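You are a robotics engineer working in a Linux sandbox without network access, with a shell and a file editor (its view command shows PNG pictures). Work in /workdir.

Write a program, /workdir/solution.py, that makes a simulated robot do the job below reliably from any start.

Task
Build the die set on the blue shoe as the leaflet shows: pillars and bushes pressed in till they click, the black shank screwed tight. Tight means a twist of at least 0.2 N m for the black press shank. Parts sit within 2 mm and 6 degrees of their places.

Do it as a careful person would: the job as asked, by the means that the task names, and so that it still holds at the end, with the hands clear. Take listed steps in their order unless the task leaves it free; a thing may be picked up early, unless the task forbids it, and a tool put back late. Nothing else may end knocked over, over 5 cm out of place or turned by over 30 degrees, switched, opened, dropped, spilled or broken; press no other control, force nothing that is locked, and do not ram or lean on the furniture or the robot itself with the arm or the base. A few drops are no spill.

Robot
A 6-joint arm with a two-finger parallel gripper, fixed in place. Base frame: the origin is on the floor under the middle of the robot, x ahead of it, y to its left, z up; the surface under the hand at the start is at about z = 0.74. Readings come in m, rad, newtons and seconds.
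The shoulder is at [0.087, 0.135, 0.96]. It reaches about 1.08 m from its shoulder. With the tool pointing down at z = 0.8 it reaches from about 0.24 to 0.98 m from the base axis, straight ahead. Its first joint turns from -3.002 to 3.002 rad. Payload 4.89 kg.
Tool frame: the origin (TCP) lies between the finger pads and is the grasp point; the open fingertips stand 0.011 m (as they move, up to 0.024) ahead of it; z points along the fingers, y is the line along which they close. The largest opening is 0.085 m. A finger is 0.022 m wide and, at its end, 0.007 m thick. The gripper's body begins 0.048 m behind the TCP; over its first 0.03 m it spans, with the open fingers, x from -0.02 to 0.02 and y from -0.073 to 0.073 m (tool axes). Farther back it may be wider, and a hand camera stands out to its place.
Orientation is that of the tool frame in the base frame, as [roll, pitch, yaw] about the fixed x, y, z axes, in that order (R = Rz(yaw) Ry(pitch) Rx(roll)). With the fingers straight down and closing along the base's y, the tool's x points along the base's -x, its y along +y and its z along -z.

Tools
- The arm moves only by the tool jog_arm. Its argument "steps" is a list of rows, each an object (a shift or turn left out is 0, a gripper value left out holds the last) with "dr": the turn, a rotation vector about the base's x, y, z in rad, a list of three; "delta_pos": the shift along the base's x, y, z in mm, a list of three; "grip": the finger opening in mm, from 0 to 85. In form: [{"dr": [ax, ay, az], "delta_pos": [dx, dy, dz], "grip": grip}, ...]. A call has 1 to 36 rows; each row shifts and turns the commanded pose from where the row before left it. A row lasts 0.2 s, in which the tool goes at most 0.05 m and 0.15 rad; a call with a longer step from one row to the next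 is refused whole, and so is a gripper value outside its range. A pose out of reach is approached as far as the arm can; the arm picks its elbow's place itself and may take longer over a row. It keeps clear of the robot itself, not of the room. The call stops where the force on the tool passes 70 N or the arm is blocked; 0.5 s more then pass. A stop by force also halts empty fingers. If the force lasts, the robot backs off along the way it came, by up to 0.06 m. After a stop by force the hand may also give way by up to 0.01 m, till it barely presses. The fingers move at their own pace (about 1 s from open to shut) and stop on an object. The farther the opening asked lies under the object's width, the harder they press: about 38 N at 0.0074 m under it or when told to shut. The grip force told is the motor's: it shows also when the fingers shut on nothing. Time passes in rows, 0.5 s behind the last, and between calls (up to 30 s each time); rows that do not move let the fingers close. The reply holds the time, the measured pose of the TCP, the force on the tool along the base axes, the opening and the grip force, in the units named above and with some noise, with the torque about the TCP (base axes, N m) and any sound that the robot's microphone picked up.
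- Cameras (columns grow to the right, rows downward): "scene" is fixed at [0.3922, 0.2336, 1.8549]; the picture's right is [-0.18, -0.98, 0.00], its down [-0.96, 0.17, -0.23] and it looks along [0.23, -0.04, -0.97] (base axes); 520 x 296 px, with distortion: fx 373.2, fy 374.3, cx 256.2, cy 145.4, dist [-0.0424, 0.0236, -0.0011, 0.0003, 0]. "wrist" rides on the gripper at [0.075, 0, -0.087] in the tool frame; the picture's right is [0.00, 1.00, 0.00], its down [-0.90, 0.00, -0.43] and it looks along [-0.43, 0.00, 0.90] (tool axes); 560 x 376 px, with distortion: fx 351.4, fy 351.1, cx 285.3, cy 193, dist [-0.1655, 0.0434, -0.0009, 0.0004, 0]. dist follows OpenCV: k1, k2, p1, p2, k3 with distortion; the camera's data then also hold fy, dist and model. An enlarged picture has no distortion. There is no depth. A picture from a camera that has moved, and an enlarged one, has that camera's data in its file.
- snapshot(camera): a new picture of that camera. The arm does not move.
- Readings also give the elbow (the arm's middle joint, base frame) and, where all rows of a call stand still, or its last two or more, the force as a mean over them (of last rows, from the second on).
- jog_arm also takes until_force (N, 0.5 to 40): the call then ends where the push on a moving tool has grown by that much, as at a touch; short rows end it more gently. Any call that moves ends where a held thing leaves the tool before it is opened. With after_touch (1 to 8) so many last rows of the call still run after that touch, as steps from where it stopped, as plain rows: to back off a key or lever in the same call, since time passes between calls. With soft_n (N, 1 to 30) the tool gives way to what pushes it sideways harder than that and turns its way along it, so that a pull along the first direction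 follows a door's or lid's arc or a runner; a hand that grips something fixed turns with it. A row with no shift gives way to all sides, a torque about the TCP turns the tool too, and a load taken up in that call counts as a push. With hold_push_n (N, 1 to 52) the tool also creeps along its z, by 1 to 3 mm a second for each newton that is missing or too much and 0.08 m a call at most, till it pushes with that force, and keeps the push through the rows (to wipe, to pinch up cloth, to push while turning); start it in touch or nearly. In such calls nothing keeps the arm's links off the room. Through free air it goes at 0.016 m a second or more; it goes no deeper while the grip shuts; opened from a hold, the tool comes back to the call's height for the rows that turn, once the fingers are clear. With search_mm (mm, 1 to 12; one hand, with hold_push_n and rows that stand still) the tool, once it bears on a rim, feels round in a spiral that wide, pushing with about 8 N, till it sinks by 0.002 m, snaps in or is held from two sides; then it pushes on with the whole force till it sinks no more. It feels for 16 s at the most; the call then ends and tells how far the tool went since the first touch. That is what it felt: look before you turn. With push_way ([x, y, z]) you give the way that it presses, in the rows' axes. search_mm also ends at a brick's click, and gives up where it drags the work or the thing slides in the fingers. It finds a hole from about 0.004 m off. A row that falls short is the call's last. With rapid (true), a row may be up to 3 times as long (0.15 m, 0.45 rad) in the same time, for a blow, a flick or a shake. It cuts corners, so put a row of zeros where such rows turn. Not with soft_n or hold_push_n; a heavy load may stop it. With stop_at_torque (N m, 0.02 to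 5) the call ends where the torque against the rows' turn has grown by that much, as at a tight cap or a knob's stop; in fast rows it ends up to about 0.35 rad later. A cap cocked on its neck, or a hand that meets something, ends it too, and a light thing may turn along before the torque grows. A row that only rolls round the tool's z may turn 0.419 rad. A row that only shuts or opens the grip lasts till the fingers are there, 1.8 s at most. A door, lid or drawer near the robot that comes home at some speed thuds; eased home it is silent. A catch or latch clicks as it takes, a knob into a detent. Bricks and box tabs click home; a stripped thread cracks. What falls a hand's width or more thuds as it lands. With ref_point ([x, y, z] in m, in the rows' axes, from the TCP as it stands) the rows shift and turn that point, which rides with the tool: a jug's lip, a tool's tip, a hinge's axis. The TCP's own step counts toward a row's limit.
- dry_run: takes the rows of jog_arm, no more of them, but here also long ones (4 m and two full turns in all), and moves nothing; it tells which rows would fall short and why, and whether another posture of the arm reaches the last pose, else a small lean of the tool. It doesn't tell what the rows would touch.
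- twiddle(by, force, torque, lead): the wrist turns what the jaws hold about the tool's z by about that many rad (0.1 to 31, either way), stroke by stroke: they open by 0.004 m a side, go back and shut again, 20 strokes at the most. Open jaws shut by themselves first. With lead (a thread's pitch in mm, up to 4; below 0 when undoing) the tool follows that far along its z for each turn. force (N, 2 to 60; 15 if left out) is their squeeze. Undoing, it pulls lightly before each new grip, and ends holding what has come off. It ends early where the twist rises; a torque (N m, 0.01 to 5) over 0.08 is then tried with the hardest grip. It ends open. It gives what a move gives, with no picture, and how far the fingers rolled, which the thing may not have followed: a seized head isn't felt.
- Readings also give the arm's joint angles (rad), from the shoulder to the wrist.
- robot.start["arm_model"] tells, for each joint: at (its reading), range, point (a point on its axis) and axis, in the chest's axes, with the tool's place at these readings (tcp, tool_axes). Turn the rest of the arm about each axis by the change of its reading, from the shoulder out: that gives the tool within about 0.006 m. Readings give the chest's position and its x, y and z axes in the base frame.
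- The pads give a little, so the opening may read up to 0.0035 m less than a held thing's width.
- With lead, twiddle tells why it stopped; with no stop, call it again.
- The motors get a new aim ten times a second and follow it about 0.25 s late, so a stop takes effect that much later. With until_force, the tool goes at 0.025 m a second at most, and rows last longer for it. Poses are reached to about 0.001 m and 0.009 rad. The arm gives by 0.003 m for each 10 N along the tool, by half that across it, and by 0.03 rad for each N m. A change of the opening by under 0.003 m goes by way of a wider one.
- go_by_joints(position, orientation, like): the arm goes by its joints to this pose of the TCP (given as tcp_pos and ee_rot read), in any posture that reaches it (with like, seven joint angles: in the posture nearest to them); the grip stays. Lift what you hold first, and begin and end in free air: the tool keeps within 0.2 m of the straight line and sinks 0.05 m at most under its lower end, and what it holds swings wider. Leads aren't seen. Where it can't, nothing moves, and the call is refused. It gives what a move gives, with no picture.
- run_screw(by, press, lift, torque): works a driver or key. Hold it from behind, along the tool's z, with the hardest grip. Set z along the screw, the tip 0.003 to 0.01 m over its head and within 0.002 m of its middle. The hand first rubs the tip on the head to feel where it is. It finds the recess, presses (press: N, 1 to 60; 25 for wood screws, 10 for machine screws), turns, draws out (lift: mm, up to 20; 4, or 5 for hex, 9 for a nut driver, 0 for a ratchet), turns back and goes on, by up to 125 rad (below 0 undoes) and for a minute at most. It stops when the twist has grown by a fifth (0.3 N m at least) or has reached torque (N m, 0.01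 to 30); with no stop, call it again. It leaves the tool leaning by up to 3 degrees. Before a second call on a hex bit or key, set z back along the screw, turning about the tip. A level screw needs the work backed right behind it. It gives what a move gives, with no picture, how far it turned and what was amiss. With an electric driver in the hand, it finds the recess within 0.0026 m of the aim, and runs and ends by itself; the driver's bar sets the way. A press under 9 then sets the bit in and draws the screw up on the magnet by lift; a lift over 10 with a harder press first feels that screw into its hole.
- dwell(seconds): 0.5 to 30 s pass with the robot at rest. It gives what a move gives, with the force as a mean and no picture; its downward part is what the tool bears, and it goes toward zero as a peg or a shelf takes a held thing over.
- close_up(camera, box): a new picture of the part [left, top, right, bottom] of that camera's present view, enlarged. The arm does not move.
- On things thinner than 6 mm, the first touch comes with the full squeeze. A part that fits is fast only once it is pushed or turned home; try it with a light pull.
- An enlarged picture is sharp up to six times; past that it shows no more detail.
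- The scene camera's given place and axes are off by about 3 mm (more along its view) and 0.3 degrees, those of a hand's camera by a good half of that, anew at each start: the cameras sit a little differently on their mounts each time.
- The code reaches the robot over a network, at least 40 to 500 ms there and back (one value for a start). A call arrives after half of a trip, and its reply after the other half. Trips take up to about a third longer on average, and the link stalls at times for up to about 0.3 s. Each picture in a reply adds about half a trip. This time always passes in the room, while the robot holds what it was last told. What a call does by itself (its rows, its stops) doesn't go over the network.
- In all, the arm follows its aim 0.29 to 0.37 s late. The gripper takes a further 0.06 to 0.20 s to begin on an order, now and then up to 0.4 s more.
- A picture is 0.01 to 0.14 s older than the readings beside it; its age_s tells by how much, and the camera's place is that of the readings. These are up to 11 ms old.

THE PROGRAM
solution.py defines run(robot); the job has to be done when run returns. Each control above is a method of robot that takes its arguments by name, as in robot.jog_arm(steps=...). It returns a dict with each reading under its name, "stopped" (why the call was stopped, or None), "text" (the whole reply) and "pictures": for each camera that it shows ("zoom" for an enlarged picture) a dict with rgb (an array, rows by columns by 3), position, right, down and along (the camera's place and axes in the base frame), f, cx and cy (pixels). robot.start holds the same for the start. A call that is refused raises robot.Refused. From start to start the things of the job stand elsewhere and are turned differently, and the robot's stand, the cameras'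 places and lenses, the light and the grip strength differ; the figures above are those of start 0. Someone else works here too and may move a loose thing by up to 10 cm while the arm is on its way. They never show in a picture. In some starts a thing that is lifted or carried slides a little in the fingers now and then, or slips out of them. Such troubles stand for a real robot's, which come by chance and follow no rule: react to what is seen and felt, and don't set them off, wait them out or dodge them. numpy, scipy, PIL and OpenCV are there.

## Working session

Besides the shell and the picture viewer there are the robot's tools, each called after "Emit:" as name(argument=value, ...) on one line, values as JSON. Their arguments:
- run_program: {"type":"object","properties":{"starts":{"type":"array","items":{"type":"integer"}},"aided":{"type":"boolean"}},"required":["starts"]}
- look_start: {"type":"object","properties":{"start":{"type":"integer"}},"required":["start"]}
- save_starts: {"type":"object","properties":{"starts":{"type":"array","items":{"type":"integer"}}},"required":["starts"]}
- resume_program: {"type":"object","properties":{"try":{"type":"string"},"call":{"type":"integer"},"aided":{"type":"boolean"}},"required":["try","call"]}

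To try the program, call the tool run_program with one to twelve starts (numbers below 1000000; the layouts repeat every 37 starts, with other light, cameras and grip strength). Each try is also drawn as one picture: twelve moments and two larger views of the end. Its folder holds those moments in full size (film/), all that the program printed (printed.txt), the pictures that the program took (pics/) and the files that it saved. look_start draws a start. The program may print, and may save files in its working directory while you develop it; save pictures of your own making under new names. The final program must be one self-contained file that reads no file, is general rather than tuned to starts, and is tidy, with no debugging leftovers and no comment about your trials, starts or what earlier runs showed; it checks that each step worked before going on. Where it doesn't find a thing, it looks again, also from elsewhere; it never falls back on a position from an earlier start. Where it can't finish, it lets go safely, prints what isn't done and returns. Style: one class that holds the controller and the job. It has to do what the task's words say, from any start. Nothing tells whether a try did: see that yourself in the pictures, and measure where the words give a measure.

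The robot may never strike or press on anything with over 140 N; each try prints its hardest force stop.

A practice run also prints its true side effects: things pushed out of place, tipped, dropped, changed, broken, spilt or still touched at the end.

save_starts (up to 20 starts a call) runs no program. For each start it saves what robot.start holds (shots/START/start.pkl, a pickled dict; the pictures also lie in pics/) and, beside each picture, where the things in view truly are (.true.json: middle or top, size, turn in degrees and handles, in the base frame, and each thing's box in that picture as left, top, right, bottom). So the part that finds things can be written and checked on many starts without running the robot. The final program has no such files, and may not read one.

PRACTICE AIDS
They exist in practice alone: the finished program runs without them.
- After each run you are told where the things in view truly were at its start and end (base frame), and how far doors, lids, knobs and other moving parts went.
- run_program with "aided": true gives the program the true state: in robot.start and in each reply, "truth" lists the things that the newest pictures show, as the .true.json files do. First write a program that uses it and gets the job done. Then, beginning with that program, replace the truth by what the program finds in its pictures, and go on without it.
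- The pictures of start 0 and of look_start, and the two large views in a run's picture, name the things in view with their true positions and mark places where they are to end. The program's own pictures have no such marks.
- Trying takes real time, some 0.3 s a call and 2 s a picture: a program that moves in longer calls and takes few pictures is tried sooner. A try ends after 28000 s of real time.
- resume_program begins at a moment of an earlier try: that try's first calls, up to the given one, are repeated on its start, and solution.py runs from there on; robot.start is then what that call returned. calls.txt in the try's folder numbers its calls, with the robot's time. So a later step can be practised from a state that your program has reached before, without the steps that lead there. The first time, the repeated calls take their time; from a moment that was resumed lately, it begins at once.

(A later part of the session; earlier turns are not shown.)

```bash
cd /workdir && cat src/d_class.py
```

```text
class Setback(Exception):
    """A step did not work out; the message says what was seen or felt."""


class Impasse(Exception):
    """The job can't go on."""


class DieSetBuilder:
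    """Holds the arm's controller, what is known of the bench, and the job.

    A part's frame is given in that of what carries it: the tool, another part or (carrier None) the
    room. It is None while the part's place isn't known; last is then where it went missing.
    """

    def __init__(self, robot):
        self.robot = robot
        self.clicks = self.pops = 0
        self.read(robot.start)
        self.aim = self.tool
        self.home = self.tool
        model = robot.start['arm_model']
        joints, axes = np.array(model['point']), np.array(model['axis'])
        links = np.linalg.norm(np.cross(np.diff(joints, axis=0), axes[1]), axis=1)
        self.arm = Record(base=joints[0] + robot.start['chest position'], offset=(joints[6] - joints[0]) @ axes[1],
                          upper=links[2], fore=links[3], hand=(model['tcp'] - joints[5]) @ axes[6],
                          wrist=np.linalg.norm(np.cross(joints[6] - joints[5], axes[6])))
        self.mountings = []
        self.mount_error = np.zeros(6)
        self.lens = self.view_of(robot.start['pictures']['wrist'])
        kinds = ['shoe', *STANDS] + [kind for kind, step in STEPS.items() for _ in step.spots]
        self.parts = [Record(number=number, kind=kind, frame=None, carrier=None, last=None)
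                      for number, kind in enumerate(kinds)]
        self.held = None
        self.clutter = np.zeros(CELLS)
        self.fixtures = None
        self.front = 0.6
        self.doubted = []
        self.fumbled = []
        self.surveys = 0
        self.calibrated = False

    # ---------------------------------------------------------------- what is where

    def root_of(self, part):
        return part if part.carrier is None else self.root_of(part.carrier)

    def family(self, part):
        """A part and all that has been seated on it."""
        return [part] + [member for other in self.parts if other.carrier is part for member in self.family(other)]

    def offset_of(self, member, part):
        return np.eye(4) if member is part else self.offset_of(member.carrier, part) @ member.frame

    def frame_of(self, part):
        root = self.root_of(part)
        return (self.tool if root is self.held else np.eye(4)) @ root.frame @ self.offset_of(part, root)

    def resting(self):
        """The parts that are known to stand somewhere on the bench."""
        return [part for part in self.parts
                if self.root_of(part).frame is not None and self.root_of(part) is not self.held]

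    def missing(self):
        return [part for part in self.parts if part.frame is None and part.kind not in STANDS]

    def lose(self, part):
        part.last = middle_of(part.kind, self.frame_of(part))
        part.frame, part.carrier = None, None
        self.held = None if part is self.held else self.held

    def points_of(self, part):
        return apply(self.frame_of(part), skin_of(part.kind))

    def bodies(self, parts):
        return [(self.frame_of(part), solids(part.kind)) for part in parts]

    def load(self, tool):
        """The kinds and frames of what the hand holds, were it at this pose."""
        return [(member.kind, tool @ self.held.frame @ self.offset_of(member, self.held))
                for member in (self.family(self.held) if self.held else ())]

    # ---------------------------------------------------------------- moving

    def read(self, reply):
        self.reply = reply  #D
        self.tool = pose(reply['tcp_pos'], Rotation.from_euler('xyz', reply['ee_rot']).as_matrix())
        self.force = np.array(reply.get('mean force', reply['force']))
        self.opening = reply['opening']
        self.moment, self.grip_force = np.array(reply['moment']), reply['grip_force']
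        heard = ' '.join(re.findall('heard:.*', reply['text']))
        self.clicks += 'snap' in heard or 'click' in heard
        self.pops += 'pop' in heard
        return reply

    def posture(self, tool):
        """The arm's heading for a pose of the tool, whether it gets there, and points along its last links."""
        arm = self.arm
        wrist = tool[:3, 3] - arm.hand * tool[:3, 2] - arm.base
        heading = np.arctan2(wrist[1], wrist[0]) - np.arcsin(min(1.0, arm.offset / np.hypot(*wrist[:2])))
        across = np.array([-np.sin(heading), np.cos(heading), 0])
        link = unit(np.cross(tool[:3, 2], across))
        joint = wrist - arm.wrist * link
        end = joint - arm.offset * across
        stretch = np.linalg.norm(end)
        along = (arm.upper ** 2 - arm.fore ** 2 + stretch ** 2) / (2 * stretch)
        elbow = (end * along + np.cross(end, across) * np.sqrt(max(arm.upper ** 2 - along ** 2, 0))) / stretch
        spine = [np.linspace(*ends) for ends in ((wrist, joint, 4), (joint + 0.02 * across, end, 6), (end, elbow, 12))]
        roll = np.arctan2(tool[:3, 1] @ link, -tool[:3, 0] @ link)
        return Record(heading=heading, spine=np.vstack(spine) + arm.base,
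                      reached=0.25 < stretch < arm.upper + arm.fore - 0.008 and abs(roll) < 2.88)

    def path(self, start, end, step):
        """Poses along the straight way from start to end, rolling the way that the last joint can."""
        yaws = []
        for tool in (start, end):
            heading = self.posture(tool).heading
            yaws.append(heading + wrap(np.arctan2(-tool[0, 1], tool[1, 1]) - heading))
        first, last = (turn(-UP * yaw) @ tool[:3, :3] for yaw, tool in zip(yaws, (start, end)))
        tilt, shift, roll = turn_of(last @ first.T), end[:3, 3] - start[:3, 3], yaws[1] - yaws[0]
        count = int(np.ceil(max(np.linalg.norm(shift) / step, (abs(roll) + np.linalg.norm(tilt)) / 0.145, 1)))
        return [pose(start[:3, 3] + share * shift, turn(UP * (yaws[0] + share * roll)) @ turn(share * tilt) @ first)
                for share in np.arange(1, count + 1) / count]

    def jog(self, rows, **options):
        """Runs rows as they are. Where the call may have moved the aim, it is taken from the readings."""
        reply = self.read(self.robot.jog_arm(steps=rows, **options))
        if reply['stopped'] or 'hold_push_n' in options:
            self.aim = raised(self.tool, -self.force[2] * 0.3 * MM)
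        return reply

    def glide(self, *goals, step=0.045, grip=None, rest=0, **options):
        """Moves through the goals in straight lines and tells whether it got there unhindered."""
        rows = []
        for goal in goals:
            for following in self.path(self.aim, goal, step):
                rows.append({'delta_pos': ((following[:3, 3] - self.aim[:3, 3]) / MM).tolist(),
                             'dr': turn_of(following[:3, :3] @ self.aim[:3, :3].T).tolist()})
                self.aim = following
        rows += [STILL] * rest
        if grip is not None:
            rows[0] = dict(rows[0], grip=grip / MM)
        return not any(self.jog(rows[k:k + 36], **options)['stopped'] for k in range(0, len(rows), 36))

    def set_grip(self, opening):
        self.jog([{'grip': min(opening / MM, 85)}])

    def push_down(self, force, **options):
        self.jog([STILL] * 8, hold_push_n=force, push_way=[0, 0, -1], **options)

    def settle(self, goal, point=(0, 0, 0), within=0.35 * MM):
        """Corrects the aim till a point that rides with the tool is where it would be at the goal."""
        for _ in range(4):
            miss = apply(goal, point) - apply(self.tool, point)
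            twist = turn_of(goal[:3, :3] @ self.tool[:3, :3].T)
            if np.hypot(*miss[:2]) < within and abs(miss[2]) < 0.8 * MM and np.linalg.norm(twist) < 0.006:
                break
            twist *= np.linalg.norm(twist) > 0.004
            shift = np.clip(miss - np.cross(twist, self.tool[:3, :3] @ point), -3 * MM, 3 * MM)
            self.glide(pose(self.aim[:3, 3] + 0.8 * shift, turn(0.8 * twist) @ self.aim[:3, :3]))

    def crowding(self, points, margins, scale, parts, target=None):
        """A cost for how near points come to the parts and to the clutter. It is BLOCKED where they touch
        the bench or a part; the target may be approached freely."""
        bottoms = points[:, 2] - margins - TABLE
        cost = BLOCKED * (bottoms.min() < 0.7 * MM)
        for part in parts:
            frame = self.frame_of(part)
            extent = np.hypot(radius_of(part.kind), height_of(part.kind)) + 4 * scale
            near = ((points - frame[:3, 3]) ** 2).sum(1) < (extent + margins) ** 2
            if near.any():
                gap = (distance_to([(frame, solids(part.kind))], points[near]) - margins[near]).min()
                cost += BLOCKED * (gap < 0.7 * MM) + np.exp(-max(gap, 0) / scale) * (self.root_of(part) is not target)
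        return cost + 10 * np.sqrt(np.mean(bottoms < self.clutter[cells_of(points)]))

    def hazard(self, tool, opening, scale=6 * MM, target=None, loaded=False):
        """The cost of having the arm at a pose, with what it holds if loaded."""
        posture = self.posture(tool)
        if not posture.reached:
            return BLOCKED
        points, margins = hand_points(round(opening / MM))
        cargo = [apply(frame, skin_of(kind)) for kind, frame in self.load(tool) if loaded]
        points = np.vstack([posture.spine, apply(tool, points), *cargo])
        margins = np.r_[np.full(len(posture.spine), 0.05), margins]
        return self.crowding(points, np.pad(margins, (0, len(points) - len(margins))), scale, self.resting(), target)

    def lifted(self, tool, level, straight):
        """A pose taken straight up, or back along the fingers, till hand and load are this high over the bench."""
        points = [apply(tool, hand_points(0)[0])] + [apply(frame, skin_of(kind)) for kind, frame in self.load(tool)]
        rise = max(0.0, TABLE + level - np.vstack(points)[:, 2].min())
        return raised(tool, rise) if straight else backed(tool, -rise / tool[2, 2])

    def travel(self, goal, grip=None):
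        """Goes to a pose by the lowest of several routes that keeps clear of things."""
        routes = [(0.0, [goal])] if np.linalg.norm(goal[:3, 3] - self.aim[:3, 3]) < 0.09 else []
        levels = (0.15, 0.2) if self.missing() else (0.04, 0.07, 0.1, 0.15, 0.2)
        for level, straight, inward in product(levels, (True, False), (False, True)):
            ends = [self.lifted(tool, level, straight) for tool in (self.aim, goal)]
            inner = [pose((min(0.0, 0.78 - tool[0, 3]), 0, 0)) @ tool for tool in ends if inward]
            if (straight or max(map(tilt_of, ends)) > 0.1) and (not inward or max(tool[0, 3] for tool in ends) > 0.8):
                routes.append((8 * level + 0.2 * inward + 0.1 * straight, [ends[0], *inner, ends[1], goal]))

        def risk(route):
            poses = [tool for ends in zip([self.aim] + route, route) for tool in self.path(*ends, 0.025)]
            costs = [self.hazard(tool, max(self.opening, grip or 0), 10 * MM, loaded=True) for tool in poses[:-1]]
            return min(sum(min(cost, 30) for cost in costs), 80 + sum(costs) / 1000)
        route, cost = cheapest(routes, risk)
        self.note('travel', len(route), cost, quiet=cost < 4)  #D
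        if not self.glide(*[tool for tool, before in zip(route, [None] + route)
                            if before is None or not np.allclose(tool, before)], grip=grip, rest=1):
            self.say('hindered')  #D
            self.check_grip()
            raise Setback('the arm was stopped on its way')

    # ---------------------------------------------------------------- seeing

    def view_of(self, picture):
        """A picture with its camera. The camera's place is steadier than one reading, so it sets the tool's."""
        axes = Rotation.from_matrix(np.c_[picture['right'], picture['down'], picture['along']]).as_matrix()
        frame = pose(picture['position'], axes)
        self.mountings.append(inverse(self.tool) @ frame)
        mean = np.mean(self.mountings, axis=0)
        self.mounting = pose(mean[:3, 3], Rotation.from_matrix(mean[:3, :3]).as_matrix())
        self.tool = frame @ inverse(self.mounting)
        return Record(frame=frame, centre=np.array([picture['cx'], picture['cy']]), dist=picture.get('dist'),
                      focal=np.array([picture['f'], picture.get('fy', picture['f'])]),
                      rgb=picture['rgb'],  #D
                      image=np.log(picture['rgb'].astype(np.float32) + 25), size=np.array(picture['rgb'].shape[1::-1]),
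                      fingers=hand_bodies(self.tool, self.opening)[:10], cache={},
                      known=np.zeros(picture['rgb'].shape[:2], np.uint8),
                      load=[(frame, solids(kind)) for kind, frame in self.load(self.tool)] if self.mountings[1:] else [])

    def camera(self, view):
        return view.frame @ pose(self.mount_error[:3], turn(self.mount_error[3:]))

    def project(self, view, points):
        camera = self.camera(view)
        local = (points - camera[:3, 3]) @ camera[:3, :3]
        flat = local[..., :2] / np.maximum(local[..., 2:], 1e-3)
        if view.dist is not None:
            k1, k2, p1, p2, k3 = view.dist
            x, y = flat[..., 0], flat[..., 1]
            r2 = np.minimum(x * x + y * y, 2)
            gain = 1 + r2 * (k1 + r2 * (k2 + r2 * k3))
            flat = np.stack([x * gain + 2 * p1 * x * y + p2 * (r2 + 2 * x * x),
                             y * gain + p1 * (r2 + 2 * y * y) + 2 * p2 * x * y], -1)
        return flat * view.focal + view.centre

    def foresee(self, tool, points):
        """Where points would lie in the hand camera's picture."""
        self.lens.frame = tool @ self.mounting
        return self.project(self.lens, points)

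    def look(self, points=None, margin=8 * MM):
        """A picture from the hand camera, enlarged round the points if any are given."""
        if points is not None:
            pixels = np.vstack([self.foresee(self.tool, points + margin * axis) for axis in (*np.eye(3), *-np.eye(3))])
            size = self.lens.size
            pixels = np.clip(pixels, 0, size)
            share = np.clip((np.ptp(pixels, axis=0) / size).max(), 1 / 5, 1)
            corner = np.clip((pixels.min(0) + pixels.max(0) - share * size) / 2, 0, (1 - share) * size)
            if share < 0.9:
                box = [*corner.tolist(), *(corner + share * size).tolist()]
                return self.view_of(self.robot.close_up(camera='wrist', box=box)['pictures']['zoom'])
        return self.view_of(self.robot.snapshot(camera='wrist')['pictures']['wrist'])

    def sights(self, views, part, members=None):
        """Each member of a part's family in each view, with its place on the part and what may hide it."""
        family, found = self.family(part), []
        for view, member in product(views, members or family):
            others = self.bodies([other for other in self.resting() + family * (part is self.held) if other is not member])
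            found.append(Record(view=view, kind=member.kind, offset=self.offset_of(member, part),
                                others=others + view.load * (part is not self.held)))
        return found

    def outline(self, sight, frame):
        """The edges that a sight should show: on the shape, in the picture, and their normals there."""
        view = sight.view
        eye = self.camera(view)[:3, 3]
        scale = np.linalg.norm(eye - apply(frame, UP * height_of(sight.kind))) / view.focal[0]
        local, tangents = edges(sight.kind, apply(inverse(frame), eye), max(4 * scale, 0.8 * MM), scale < 0.42 * MM)
        points = apply(frame, local)
        pixels = self.project(view, points)
        shown = (pixels > 3).all(1) & (pixels < view.size - 4).all(1)
        if shown.any():
            shown &= ~hidden(view.fingers, points, eye, 0.6 * MM)
        if shown.any() and sight.others:
            shown[shown] = view.known[tuple(np.rint(pixels[shown]).astype(int).T[::-1])] == 0
            shown &= ~hidden(sight.others, points + 1.5 * MM * unit(eye - points), eye, -0.3 * MM)
        along = unit(self.project(view, apply(frame, local + 1e-4 * tangents)) - pixels)
        return Record(local=local[shown], pixels=pixels[shown], normals=along[shown, ::-1] * (-1, 1), scale=scale)

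    def edges_near(self, view, outline, reach):
        """Offsets and strengths of the picture's edges along the normals of an outline."""
        steps = np.arange(-reach - 1.5, reach + 1.6, 0.5)
        if 'smooth' not in view.cache:
            view.cache['smooth'] = cv2.GaussianBlur(view.image, (0, 0), 0.6)
        profile = 0
        for side in (-1.5, 0, 1.5):
            spots = outline.pixels + side * outline.normals[:, ::-1] * (1, -1)
            spots = (spots[:, None] + steps[:, None] * outline.normals[:, None]).astype(np.float32)
            profile = profile + cv2.remap(view.cache['smooth'], spots, None, cv2.INTER_LINEAR,
                                          borderMode=cv2.BORDER_REPLICATE) / 3
        slope = np.sqrt(((profile[:, 2:] - profile[:, :-2]) ** 2).mean(2))
        before, here, after = slope[:, :-2], slope[:, 1:-1], slope[:, 2:]
        peak = (here >= before) & (here > after)
        offsets = steps[2:-2] + 0.25 * (before - after) / np.minimum(before - 2 * here + after, -1e-9) * peak
        return offsets, edge_strength(here) * peak

    def motions(self, sight, place, values, outline):
        """How the points of an outline move in the picture with each of the values that place a part."""
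        return np.stack([self.project(sight.view, apply(place(values + axis * 1e-5) @ sight.offset, outline.local))
                         - outline.pixels for axis in np.eye(len(values))], -1) / 1e-5

    def search(self, sights, place, values, spans, slack):
        """The values within spans for which place(values) puts the most edges where the pictures have them,
        and a score for them. Where a view marks edges as known, they don't count."""
        grids = [np.arange(-round(span / step), round(span / step) + 1) * step for span, step in spans]
        trials = np.stack(np.meshgrid(*grids, indexing='ij')).reshape(len(grids), -1).astype(np.float32)
        total = -1e-3 * np.linalg.norm(trials, axis=0)
        for sight in sights:
            view, outline = sight.view, self.outline(sight, place(values) @ sight.offset)
            pixels = float(np.clip(round(2 * slack / outline.scale) / 2, 1, 4))
            if pixels not in view.cache:
                strength, angle = thin_edges(view.image, 0.8)
                view.cache[pixels] = edge_channels(strength * (view.known == 0), angle, pixels)
            moves = self.motions(sight, place, values, outline).astype(np.float32)
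            starts, channels = (outline.pixels[..., None] + 0.5).astype(np.float32), channel_of(outline.normals)
            for chunk in np.array_split(np.arange(len(moves)), len(moves) * len(total) // 200000 + 1):
                spots = np.clip((starts[chunk] + moves[chunk] @ trials).astype(np.int32), 0, view.size[:, None] - 1)
                total += view.cache[pixels][channels[chunk, None], spots[:, 1], spots[:, 0]].sum(0) / 255 - 0.3 * len(chunk)
        return values + trials[:, total.argmax()], total.max()

    def polish(self, sights, place, values, spread, widths=(2.5, 1.5, 1.0, 0.8), fewest=30):
        """Refines values by least squares on the nearest edges. Gives them, and how well the edges match,
        less half of what chance would give; that is 0 unless the fewest points allowed are in sight."""
        first, prior, quality = values, np.diag(1 / np.square(spread)), 0.0
        for width in widths:
            rows = []
            for sight in sights:
                outline = self.outline(sight, place(values) @ sight.offset)
                if len(outline.local):
                    rows.append((*self.edges_near(sight.view, outline, max(np.ceil(2.5 * width), 8)),
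                                 (self.motions(sight, place, values, outline) * outline.normals[..., None]).sum(1)))
            if sum(len(row[0]) for row in rows) < fewest:
                return values, 0.0
            offsets, strengths, motions = (np.vstack(column) for column in zip(*rows))
            change = np.zeros(len(values))
            for _ in range(6):
                miss = offsets - (motions @ change)[:, None]
                weights = strengths * np.exp(-0.5 * (miss / width) ** 2)
                support = weights.sum(1) + 1e-9
                trust = 0.2 * support / (support + 0.15)
                change = np.linalg.solve(motions.T @ (motions * trust[:, None]) + prior, prior @ (first - values)
                                         + motions.T @ (trust * (weights * offsets).sum(1) / support))
            values = values + change
            before, here, after = ((strengths * np.exp(-0.5 * ((miss - shift) / 1.2) ** 2)).max(1).mean()
                                   for shift in (-5, 0, 5))
            quality = here - (before + after) / 4
        return values, quality

    def slider(self, part, frame):
        """Places a part by up to six values: shifts along x, y and z, and turns of its middle about z, y and x."""
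        middle = middle_of(part.kind, frame)

        def place(values):
            values = np.concatenate([values, np.zeros(6 - len(values))])
            return pose(middle + values[:3], turn(values[:2:-1])) @ pose(-middle) @ frame
        return place

    def measure(self, part, views, play):
        """Measures a part that stands within play of where it is thought to be; gives its frame and quality."""
        frame, sights = self.frame_of(part), self.sights(views, part)
        swing = (part.kind in PLATES or abs(frame[2, 2]) < 0.99) / max(radius_of(part.kind), height_of(part.kind) / 2)
        place, values = self.slider(part, frame), np.zeros(4)
        for span, slack in ((play, max(play / 8, 0.5 * MM)), (1.2 * MM, 0.3 * MM)):
            spans = [(span, slack), (span, slack), (0, 1), (span * swing, slack * (swing or 1))]
            values = self.search(sights, place, values, spans, slack)[0]
        values, quality = self.polish(sights, place, values, (MM, MM, 1e-6, MM * swing + 1e-6))
        self.note('measure', part.kind, values / MM, quality, views=views, sights=sights, frame=place(values))  #D
        return place(values), quality

    def viewpoint(self, target, distance, rotation):
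        return pose(target - rotation @ apply(self.mounting, UP * distance), rotation)

    def top_edges(self, part):
        frame = self.frame_of(part)
        return self.plan_view(part, pose(rotation=frame[:3, :3]))[0] + frame[:3, 3]

    def go_to_see(self, points, handy=None, unlike=None):
        """Goes to a pose from which the points show well: the handy one if that will do, and on another side
        than the pose unlike."""
        points = points[::len(points) // 100 + 1]
        centre, size = points.mean(0), np.linalg.norm(np.ptp(points, axis=0))
        others, heading = self.bodies(self.resting()), np.arctan2(centre[1], centre[0])
        options = [] if handy is None else [(0.0, handy)]
        for yaw, lean, farther, aside in product(np.arange(-3, 4) * np.pi / 4, (0, 0.3, 0.6), (0, 0.06, 0.12),
                                                 (0, -0.4, 0.4) if self.held else (0,)):
            rotation, distance = tool_rotation(heading + yaw, lean), 0.19 + size / 4 + farther
            tool = self.viewpoint(centre + distance * rotation @ (-0.12, aside, 0), distance, rotation)
            detour = angle_between(tool, self.aim if handy is None else handy)
            options.append((0.4 + 0.15 * detour + lean + 5 * farther + abs(aside), tool))

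        def drawback(tool):
            cost = self.hazard(tool, self.opening, 10 * MM, loaded=True)
            if cost < BLOCKED:
                pixels = self.foresee(tool, points)
                screens = hand_bodies(tool, self.opening)[:10] + [(at, solids(kind)) for kind, at in self.load(tool)]
                lost = hidden(others + screens, points, self.lens.frame[:3, 3], -0.5 * MM)
                cost += 8 * max(0, np.mean(lost | (pixels < 10).any(1) | (pixels > self.lens.size - 10).any(1)) - 0.3)
            return cost + 3 * (unlike is not None and angle_between(tool, unlike) < 0.6)
        tool = cheapest(options, drawback)[0]
        if tool is None:
            raise Setback(f'there is no place from which to look at {centre.round(2)}')
        self.travel(tool)

    def calibrate(self, shoe):
        """Finds how the hand camera sits on its mount from pictures of the shoe taken from several sides."""
        centre = apply(shoe.frame, UP * height_of('shoe'))
        heading, views = np.arctan2(centre[1], centre[0]), []
        for yaw, lean, nearest in ((-1.5, 0, 0.22), (0, 0.4, 0.3), (0, -0.25, 0.24), (0, 0, 0.2), (1.5, 0, 0.22),
                                   (2.4, 0, 0.22)):
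            rotation = tool_rotation(heading + yaw, lean)
            tool, cost = cheapest([(10 * farther, self.viewpoint(centre, nearest + farther, rotation))
                                   for farther in (0, 0.03, 0.06, 0.1)], lambda tool: self.hazard(tool, 0, 10 * MM))
            if cost < 2:
                self.travel(tool)
                views.append(self.look(self.points_of(shoe)))
        slide = self.slider(shoe, shoe.frame)

        def place(values):
            self.mount_error = values[4:]
            return slide(values[:4])
        sights = self.sights(views, shoe)
        values, quality = self.polish(sights, place, np.zeros(10), [3 * MM, 3 * MM, 1e-6, 0.02] + [3 * MM] * 3 + [0.005] * 3,
                                      (12, 10, 8, 6, 4, 3, 2, 1.5, 1, 0.8, 0.8))
        self.calibrated = len(views) >= 3 and quality > 0.4
        shoe.frame = place(values * self.calibrated)
        self.note('calibrated', values / MM, quality, shoe.frame[:3, 3] / MM, np.degrees(yaw_of(shoe.frame)), len(views), views=views, sights=sights, frame=shoe.frame)  #D
```

```bash
cd /workdir && cat src/c_geom.py
```

```text
def cells_of(points):
    """The indices of the bench's cells under points."""
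    return tuple(np.clip((points[..., :2] - CORNER) / CELL, 0, np.subtract(CELLS, 1)).astype(int).T)


def turn(vector):
    return Rotation.from_rotvec(vector).as_matrix()


def turn_of(matrix):
    return Rotation.from_matrix(matrix).as_rotvec()


def unit(vectors):
    return vectors / np.maximum(np.linalg.norm(vectors, axis=-1, keepdims=True), 1e-12)


def pose(position=(0, 0, 0), rotation=np.eye(3)):
    matrix = np.eye(4)
    matrix[:3, :3], matrix[:3, 3] = rotation, position
    return matrix


def upright(x, y, z, yaw=0.0):
    return pose((x, y, z), turn(UP * yaw))


def inverse(frame):
    return pose(-frame[:3, 3] @ frame[:3, :3], frame[:3, :3].T)


def raised(frame, rise):
    return pose(UP * rise) @ frame


def backed(tool, distance):
    return tool @ pose(-UP * distance)


def angle_between(first, second):
    return np.arccos(np.clip((np.sum(first[:3, :3] * second[:3, :3]) - 1) / 2, -1, 1))


def wrap(angle, period=2 * np.pi):
    return (angle + period / 2) % period - period / 2


def yaw_of(frame):
    return np.arctan2(frame[1, 0], frame[0, 0])


def apply(frame, points):
    return np.asarray(points, float) @ frame[:3, :3].T + frame[:3, 3]


@cache
def solids(kind):
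    """A shape as cylinders (radius, None, z0, z1) and boxes (half length, half width, z0, z1)."""
    shape = SHAPES[kind]
    if kind in PLATES:
        length, width, height = np.array(shape['size']) * MM
        return [(length / 2, width / 2, 0.0, height)]
    corners = np.array(shape['outline']) * MM
    return [(max(a[0], b[0]), None, a[1], b[1]) for a, b in zip(corners, corners[1:]) if b[1] > a[1]]


def height_of(kind):
    return max(solid[3] for solid in solids(kind))


def radius_of(kind):
    return max(np.hypot(solid[0], solid[1] or 0) for solid in solids(kind))


def reach_of(kind):
    """The distance from a shape's middle to its farthest corner."""
    return np.hypot(radius_of(kind), height_of(kind) / 2)


def middle_of(kind, frame):
    return apply(frame, UP * height_of(kind) / 2)


def skin(pieces, spacing):
    """Points on the surfaces of solids."""
    found = []
    for a, b, z0, z1 in pieces:
        halves = np.array([a, b or a, (z1 - z0) / 2])
        grid = np.array(list(product(*[np.linspace(-1, 1, 2 * int(np.ceil(half / spacing)) + 1) for half in halves])))
        grid = grid[np.abs(grid).max(1) == 1]
        if b is None:
            grid[:, :2] = unit(grid[:, :2]) * np.abs(grid[:, :2]).max(1, keepdims=True)
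        found.append(grid * halves + UP * (z0 + z1) / 2)
    return np.vstack(found)


@cache
def skin_of(kind):
    return skin(solids(kind), 9 * MM)


def rests(kind):
    """The rotations in which a shape can rest on a level surface, the upright one first."""
    if kind in PLATES:
        return [np.eye(3)]
    volumes, middles = np.array([(a * a * (z1 - z0), (z0 + z1) / 2) for a, _, z0, z1 in solids(kind)]).T
    radius, z = np.array(SHAPES[kind]['outline']).T * MM
    tilts = np.radians(np.arange(0, 180.1, 0.5))
    heights = (np.outer(np.sin(tilts), radius) - np.outer(np.cos(tilts), z - np.average(middles, weights=volumes))).max(1)
    stable = (heights <= minimum_filter1d(heights, 9)) & ((tilts < 1.6) | (kind not in REVERSIBLE))
    return [turn((0, tilt, 0)) for tilt in tilts[stable]]


def leanings(kind, step):
    """Rotations, about a step apart, in which a shape may lean on something."""
    if kind not in PLATES:
        return [turn((0, tilt, 0)) for tilt in np.arange(step, np.pi / 2 if kind in REVERSIBLE else np.pi, step)]
    return [turn((*tilt, 0)) for tilt in product(1.5 * step * np.arange(-4, 5), repeat=2)
            if 0 < np.hypot(*tilt) < 0.025 / reach_of(kind)]


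def headings(kind, rotation, step):
    """The turns about the vertical, about a step apart, that make a shape in this rotation look different."""
    span = np.pi if kind in PLATES or kind in REVERSIBLE and abs(rotation[2, 2]) < 0.01 else 2 * np.pi
    swing = 1.0 if kind in PLATES else np.hypot(*rotation[:2, 2])
    return np.linspace(0, span, int(span * swing / step) + 1, endpoint=False)


def laid(kind, rotation, spot=(0, 0), floor=0.0, yaw=0.0):
    """The frame of a shape in this rotation whose middle is over a spot and whose lowest point is on a floor."""
    frame = pose(rotation=turn(UP * yaw) @ rotation) @ pose(-UP * height_of(kind) / 2)
    return pose((*spot[:2], floor - apply(frame, skin_of(kind))[:, 2].min())) @ frame


def distance_to(bodies, points):
    """Signed distance of each point from the nearest of the bodies, given as (frame, solids)."""
    nearest = np.full(points.shape[:-1], 1.0)
    for frame, pieces in bodies:
        x, y, z = np.moveaxis((points - frame[:3, 3]) @ frame[:3, :3], -1, 0)
        for a, b, z0, z1 in pieces:
            gaps = [np.hypot(x, y) - a] if b is None else [np.abs(x) - a, np.abs(y) - b]
            gaps = np.array(gaps + [np.maximum(z0 - z, z - z1)])
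            nearest = np.minimum(nearest, np.linalg.norm(np.maximum(gaps, 0), axis=0) + np.minimum(gaps.max(0), 0))
    return nearest


def hidden(bodies, points, eye, grow):
    """Which of the points the bodies, widened by grow, hide from the eye."""
    result = np.zeros(len(points), bool)
    for frame, pieces in bodies:
        start = (points - frame[:3, 3]) @ frame[:3, :3]
        way = (eye - points) @ frame[:3, :3] + 1e-12
        for a, b, z0, z1 in pieces:
            if z1 - z0 <= -2 * grow:
                continue
            slabs = [(2, z0 - grow, z1 + grow)]
            enter, leave = np.zeros(len(points)), np.ones(len(points))
            if b is None:
                square = (way[:, :2] ** 2).sum(1)
                middle = -(start[:, :2] * way[:, :2]).sum(1) / square
                half = middle ** 2 - ((start[:, :2] ** 2).sum(1) - (a + grow) ** 2) / square
                half = np.sqrt(np.maximum(half, 0))
                enter, leave = np.maximum(enter, middle - half), np.minimum(leave, middle + half)
            else:
                slabs += [(0, -a - grow, a + grow), (1, -b - grow, b + grow)]
            for axis, low, high in slabs:
                ends = (np.array([[low], [high]]) - start[:, axis]) / way[:, axis]
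                enter, leave = np.maximum(enter, ends.min(0)), np.minimum(leave, ends.max(0))
            result |= leave > enter
    return result


def ring(x, y, z, radius, spacing):
    """Points, tangents and outward normals of a level circle."""
    angles = np.linspace(0, 2 * np.pi, max(12, int(2 * np.pi * radius / spacing)), endpoint=False)
    outward = np.c_[np.cos(angles), np.sin(angles), 0 * angles]
    return (x, y, z) + radius * outward, np.cross(UP, outward), outward


def border(half_length, half_width, z, corner, spacing):
    """Points, tangents and outward normals along the straight sides of a level rectangle."""
    points, normals = [], []
    for axis, across, along in ((0, half_length, half_width), (1, half_width, half_length)):
        for side in (-1, 1):
            steps = np.linspace(corner - along, along - corner, max(3, int(2 * (along - corner) / spacing)))
            normal = np.eye(3)[axis] * side
            points.append(normal * across + np.outer(steps, np.eye(3)[1 - axis]) + UP * z)
            normals.append(np.tile(normal, (len(steps), 1)))
    normals = np.vstack(normals)
    return np.vstack(points), np.cross(UP, normals), normals


def edges(kind, eye, spacing, fine):
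    """Points and tangents of the edges that a shape shows to an eye in its own frame.

    Only a fine model tells the two edges of a chamfer apart.
    """
    shape, height, found = SHAPES[kind], height_of(kind), []

    def add(points, tangents, *normals):
        facing = np.max([(unit(eye - points) * normal).sum(1) for normal in normals], axis=0) > 0.03
        found.append((points[facing], tangents[facing]))

    if kind in PLATES:
        half_length, half_width, _, _ = solids(kind)[0]
        for z, face in ((height, UP), (0.0, -UP)):
            points, tangents, outward = border(half_length, half_width, z, shape['corner'] * MM, 2 * spacing)
            add(points, tangents, outward, face)
        holes = np.array(shape['holes']).reshape(-1, 4) * MM
    else:
        corners = np.array(((0, 0), *shape['outline'], (0, shape['outline'][-1][1]))) * MM
        for before, (radius, z), after in zip(corners, corners[1:], corners[2:]):
            sides = np.array([(radius, z) - before, after - (radius, z)])
            if not fine and np.linalg.norm(sides, axis=1).min() < 1.6 * MM and abs(sides[:, 0]).min() > 0:
                continue
            points, tangents, outward = ring(0, 0, z, radius, spacing)
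            add(points, tangents, *[outward * dz - UP * dr for dr, dz in unit(sides)])
            if sides[1, 0] == 0 and np.hypot(*eye[:2]) > 1.3 * radius:
                levels = np.arange(z + spacing / 2, after[1], spacing)
                for sign in (-1, 1):
                    angle = np.arctan2(eye[1], eye[0]) + sign * np.arccos(radius / np.hypot(*eye[:2]))
                    line = radius * np.array([np.cos(angle), np.sin(angle), 0]) + np.outer(levels, UP)
                    found.append((line, np.tile(UP, (len(line), 1))))
        holes = np.array([(0, 0, *shape['bore'])] if 'bore' in shape else []).reshape(-1, 4) * MM
    points, tangents = (np.vstack(column) for column in zip(*found))
    shown = ~hidden([(np.eye(4), solids(kind))], points, eye, -0.4 * MM)
    found = [(points[shown], tangents[shown])]
    for x, y, radius, chamfer in holes:
        for z, face in ((height, UP), (0.0, -UP)):
            add(*ring(x, y, z, radius + (chamfer if fine else chamfer / 2), spacing)[:2], face)
            if fine and chamfer:
                points, tangents, outward = ring(x, y, z - face[2] * chamfer, radius, spacing)
                add(points, tangents, np.where(((eye - points) @ face > 0)[:, None], unit(face - outward), 0))
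    return tuple(np.vstack(column) for column in zip(*found))


def thin_edges(image, blur):
    """Strength (0 to 1) and normal angle of the colour edges of an image, one pixel wide."""
    smooth = cv2.GaussianBlur(image, (0, 0), blur)
    gx, gy = (cv2.Sobel(smooth, cv2.CV_32F, *order, scale=1 / 8) for order in ((1, 0), (0, 1)))
    xx, yy, xy = (gx * gx).mean(2), (gy * gy).mean(2), (gx * gy).mean(2)
    size = np.sqrt((xx + yy + np.hypot(xx - yy, 2 * xy)) / 2)
    angle = np.arctan2(2 * xy, xx - yy) / 2
    v, u = np.indices(size.shape, dtype=np.float32)
    for sign in (-1, 1):
        beside = cv2.remap(size, u + sign * np.cos(angle), v + sign * np.sin(angle), cv2.INTER_LINEAR)
        u_peak = size >= beside if sign < 0 else u_peak & (size > beside)
    return np.where(u_peak, edge_strength(size), 0).astype(np.float32), angle


def edge_strength(slope):
    return slope ** 2 / (slope ** 2 + 0.025 ** 2)


def edge_channels(strength, angle, slack):
    """For each of eight normal directions, how well an edge within slack pixels fits it."""
    channels = []
    for k in range(8):
        layer = strength * np.clip((np.cos(2 * angle - k * np.pi / 4) - 0.55) / 0.35, 0, 1).astype(np.float32)
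        spread = layer
        for radius in range(1, int(2 * slack) + 1):
            disc = cv2.getStructuringElement(cv2.MORPH_ELLIPSE, (2 * radius + 1,) * 2)
            spread = np.maximum(spread, cv2.dilate(layer, disc) * np.float32(np.exp(-0.5 * (radius / slack) ** 2)))
        channels.append(spread)
    return (np.array(channels) * 255).astype(np.uint8)


def channel_of(normals):
    return np.round(np.arctan2(normals[:, 1], normals[:, 0]) / (np.pi / 8)).astype(int) % 8


def cheapest(options, surcharge):
    """Of (cost, option) pairs, the option whose cost plus surcharge is least, and that sum."""
    best, least = None, BLOCKED
    for cost, option in sorted(options, key=lambda pair: pair[0]):
        if cost >= least - 0.05:
            break
        total = cost + surcharge(option)
        if total < least:
            best, least = option, total
    return best, least


def tool_rotation(yaw, lean=0.0):
    """Fingers down and leaning towards the heading yaw, with the camera on the side they lean from."""
    return turn(UP * yaw) @ turn((0, -lean, 0)) @ np.diag([-1.0, 1.0, -1.0])


def tilt_of(tool):
    return np.arccos(np.clip(-tool[2, 2], -1, 1))


def fingertip(opening):
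    """How far the fingertips stand ahead of the tool's origin."""
    return np.interp(opening / MM, (0, 16, 30, 50, 70, 85), (23.9, 24.2, 23.5, 20.8, 16.2, 11)) * MM


def lowest_tip(tool, opening):
    return tool[2, 3] + tool[2, 2] * fingertip(opening) - abs(tool[2, 0]) * 11 * MM


def hand_bodies(tool, opening):
    """The hand as boxes and cylinders: ten of the fingers, then its body, its camera and the wrist."""
    tip, half, boxes = fingertip(opening) / MM, opening / MM / 2, []
    for side in (-1, 1):
        boxes += [(0, side * (half + 3.5), 11, 3.5, tip - 38, tip), (0, side * (half + 10), 8, 3.5, tip - 38, tip - 6),
                  (0, side * (half + 8), 19.5, 8, -60, tip - 38), (0, side * (half + 22), 14, 10, -70, tip - 42),
                  (0, side * 48, 14, 20, -100, -58)]
    boxes += [(0, 0, 20, 30, -110, -48), (80, 0, 16, 14, -124, -90), (52, 0, 16, 6, -135, -108),
              (-42, 0, 13, 16, -126, -88)]
    bodies = [(tool @ pose((x * MM, y * MM, 0)), [tuple(np.array(box) * MM)]) for x, y, *box in boxes]
    return bodies + [(tool, [(39 * MM, None, -200 * MM, -105 * MM), (50 * MM, None, -300 * MM, -190 * MM)])]


@cache
def hand_points(opening_mm):
    """Points on the hand in the tool's frame, densest on the fingertips, and a margin for each."""
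    points, margins = [], []
    for index, (frame, pieces) in enumerate(hand_bodies(np.eye(4), opening_mm * MM)):
        spacing, margin = (6, 0) if index in (0, 1, 5, 6) else (12, 2) if index < 14 else (25, 5)
        points.append(apply(frame, skin(pieces, spacing * MM)))
        margins += [margin * MM] * len(points[-1])
    return np.vstack(points), np.array(margins)


@cache
def grip_zone(kind):
    """The stretch of a turned part's axis along which it is as wide as the fingers take it."""
    return np.percentile([solid[2:] for solid in solids(kind) if abs(2 * solid[0] - STEPS[kind].width) < MM], (0, 100))


def in_fingers(kind, x, z, pitch):
    """The frame, in the tool's, of a part whose holding point lies at x, z between the pads."""
    return pose((x, 0, z), tool_rotation(0, pitch).T) @ pose(-UP * STEPS[kind].hold)


def holds(kind, pitch, up=None):
    """Ways, with costs, to have a part between the pads at a pitch. For a part that doesn't stand, up is the
    vertical in the tool's x and z. A leaning fingertip takes the part near its lower corner, which has to stay high.
    """
    step, axis = STEPS[kind], -np.array([np.sin(pitch), np.cos(pitch)])
    corner = np.array([np.clip(-15 * (axis if up is None else up)[0], -7, 7) * MM, fingertip(step.width)])
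    if kind in PLATES:
        sunk = corner - axis * (11 * MM - abs(corner[0])) * abs(axis[0])
        found = [(0.05 * abs(shift), sunk + shift * MM * axis[::-1] * (-1, 1)) for shift in (0, -12, 12, -24, 24)]
    elif up is None:
        found = [(0.25 * abs(x) + 0.4 * rise, corner + (x * MM, 0) - rise * MM * axis)
                 for x, rise in product((0, -5, 5), (0, 5.5))
                 if abs(corner[0] + x * MM) < 8 * MM and step.hold + rise * MM < grip_zone(kind)[1] - 3 * MM]
    else:
        found = [(0.2 * (10 - depth) + 3 * abs(share - 0.5),
                  corner + depth * MM * up + (step.hold - np.interp(share, (0, 1), grip_zone(kind))) * axis)
                 for depth, share in product((10, 7, 4.5, 3, 1.5, 0.5), (0.5, 0.25, 0.75))]
    return [(cost, np.r_[place, pitch]) for cost, place in found]
```

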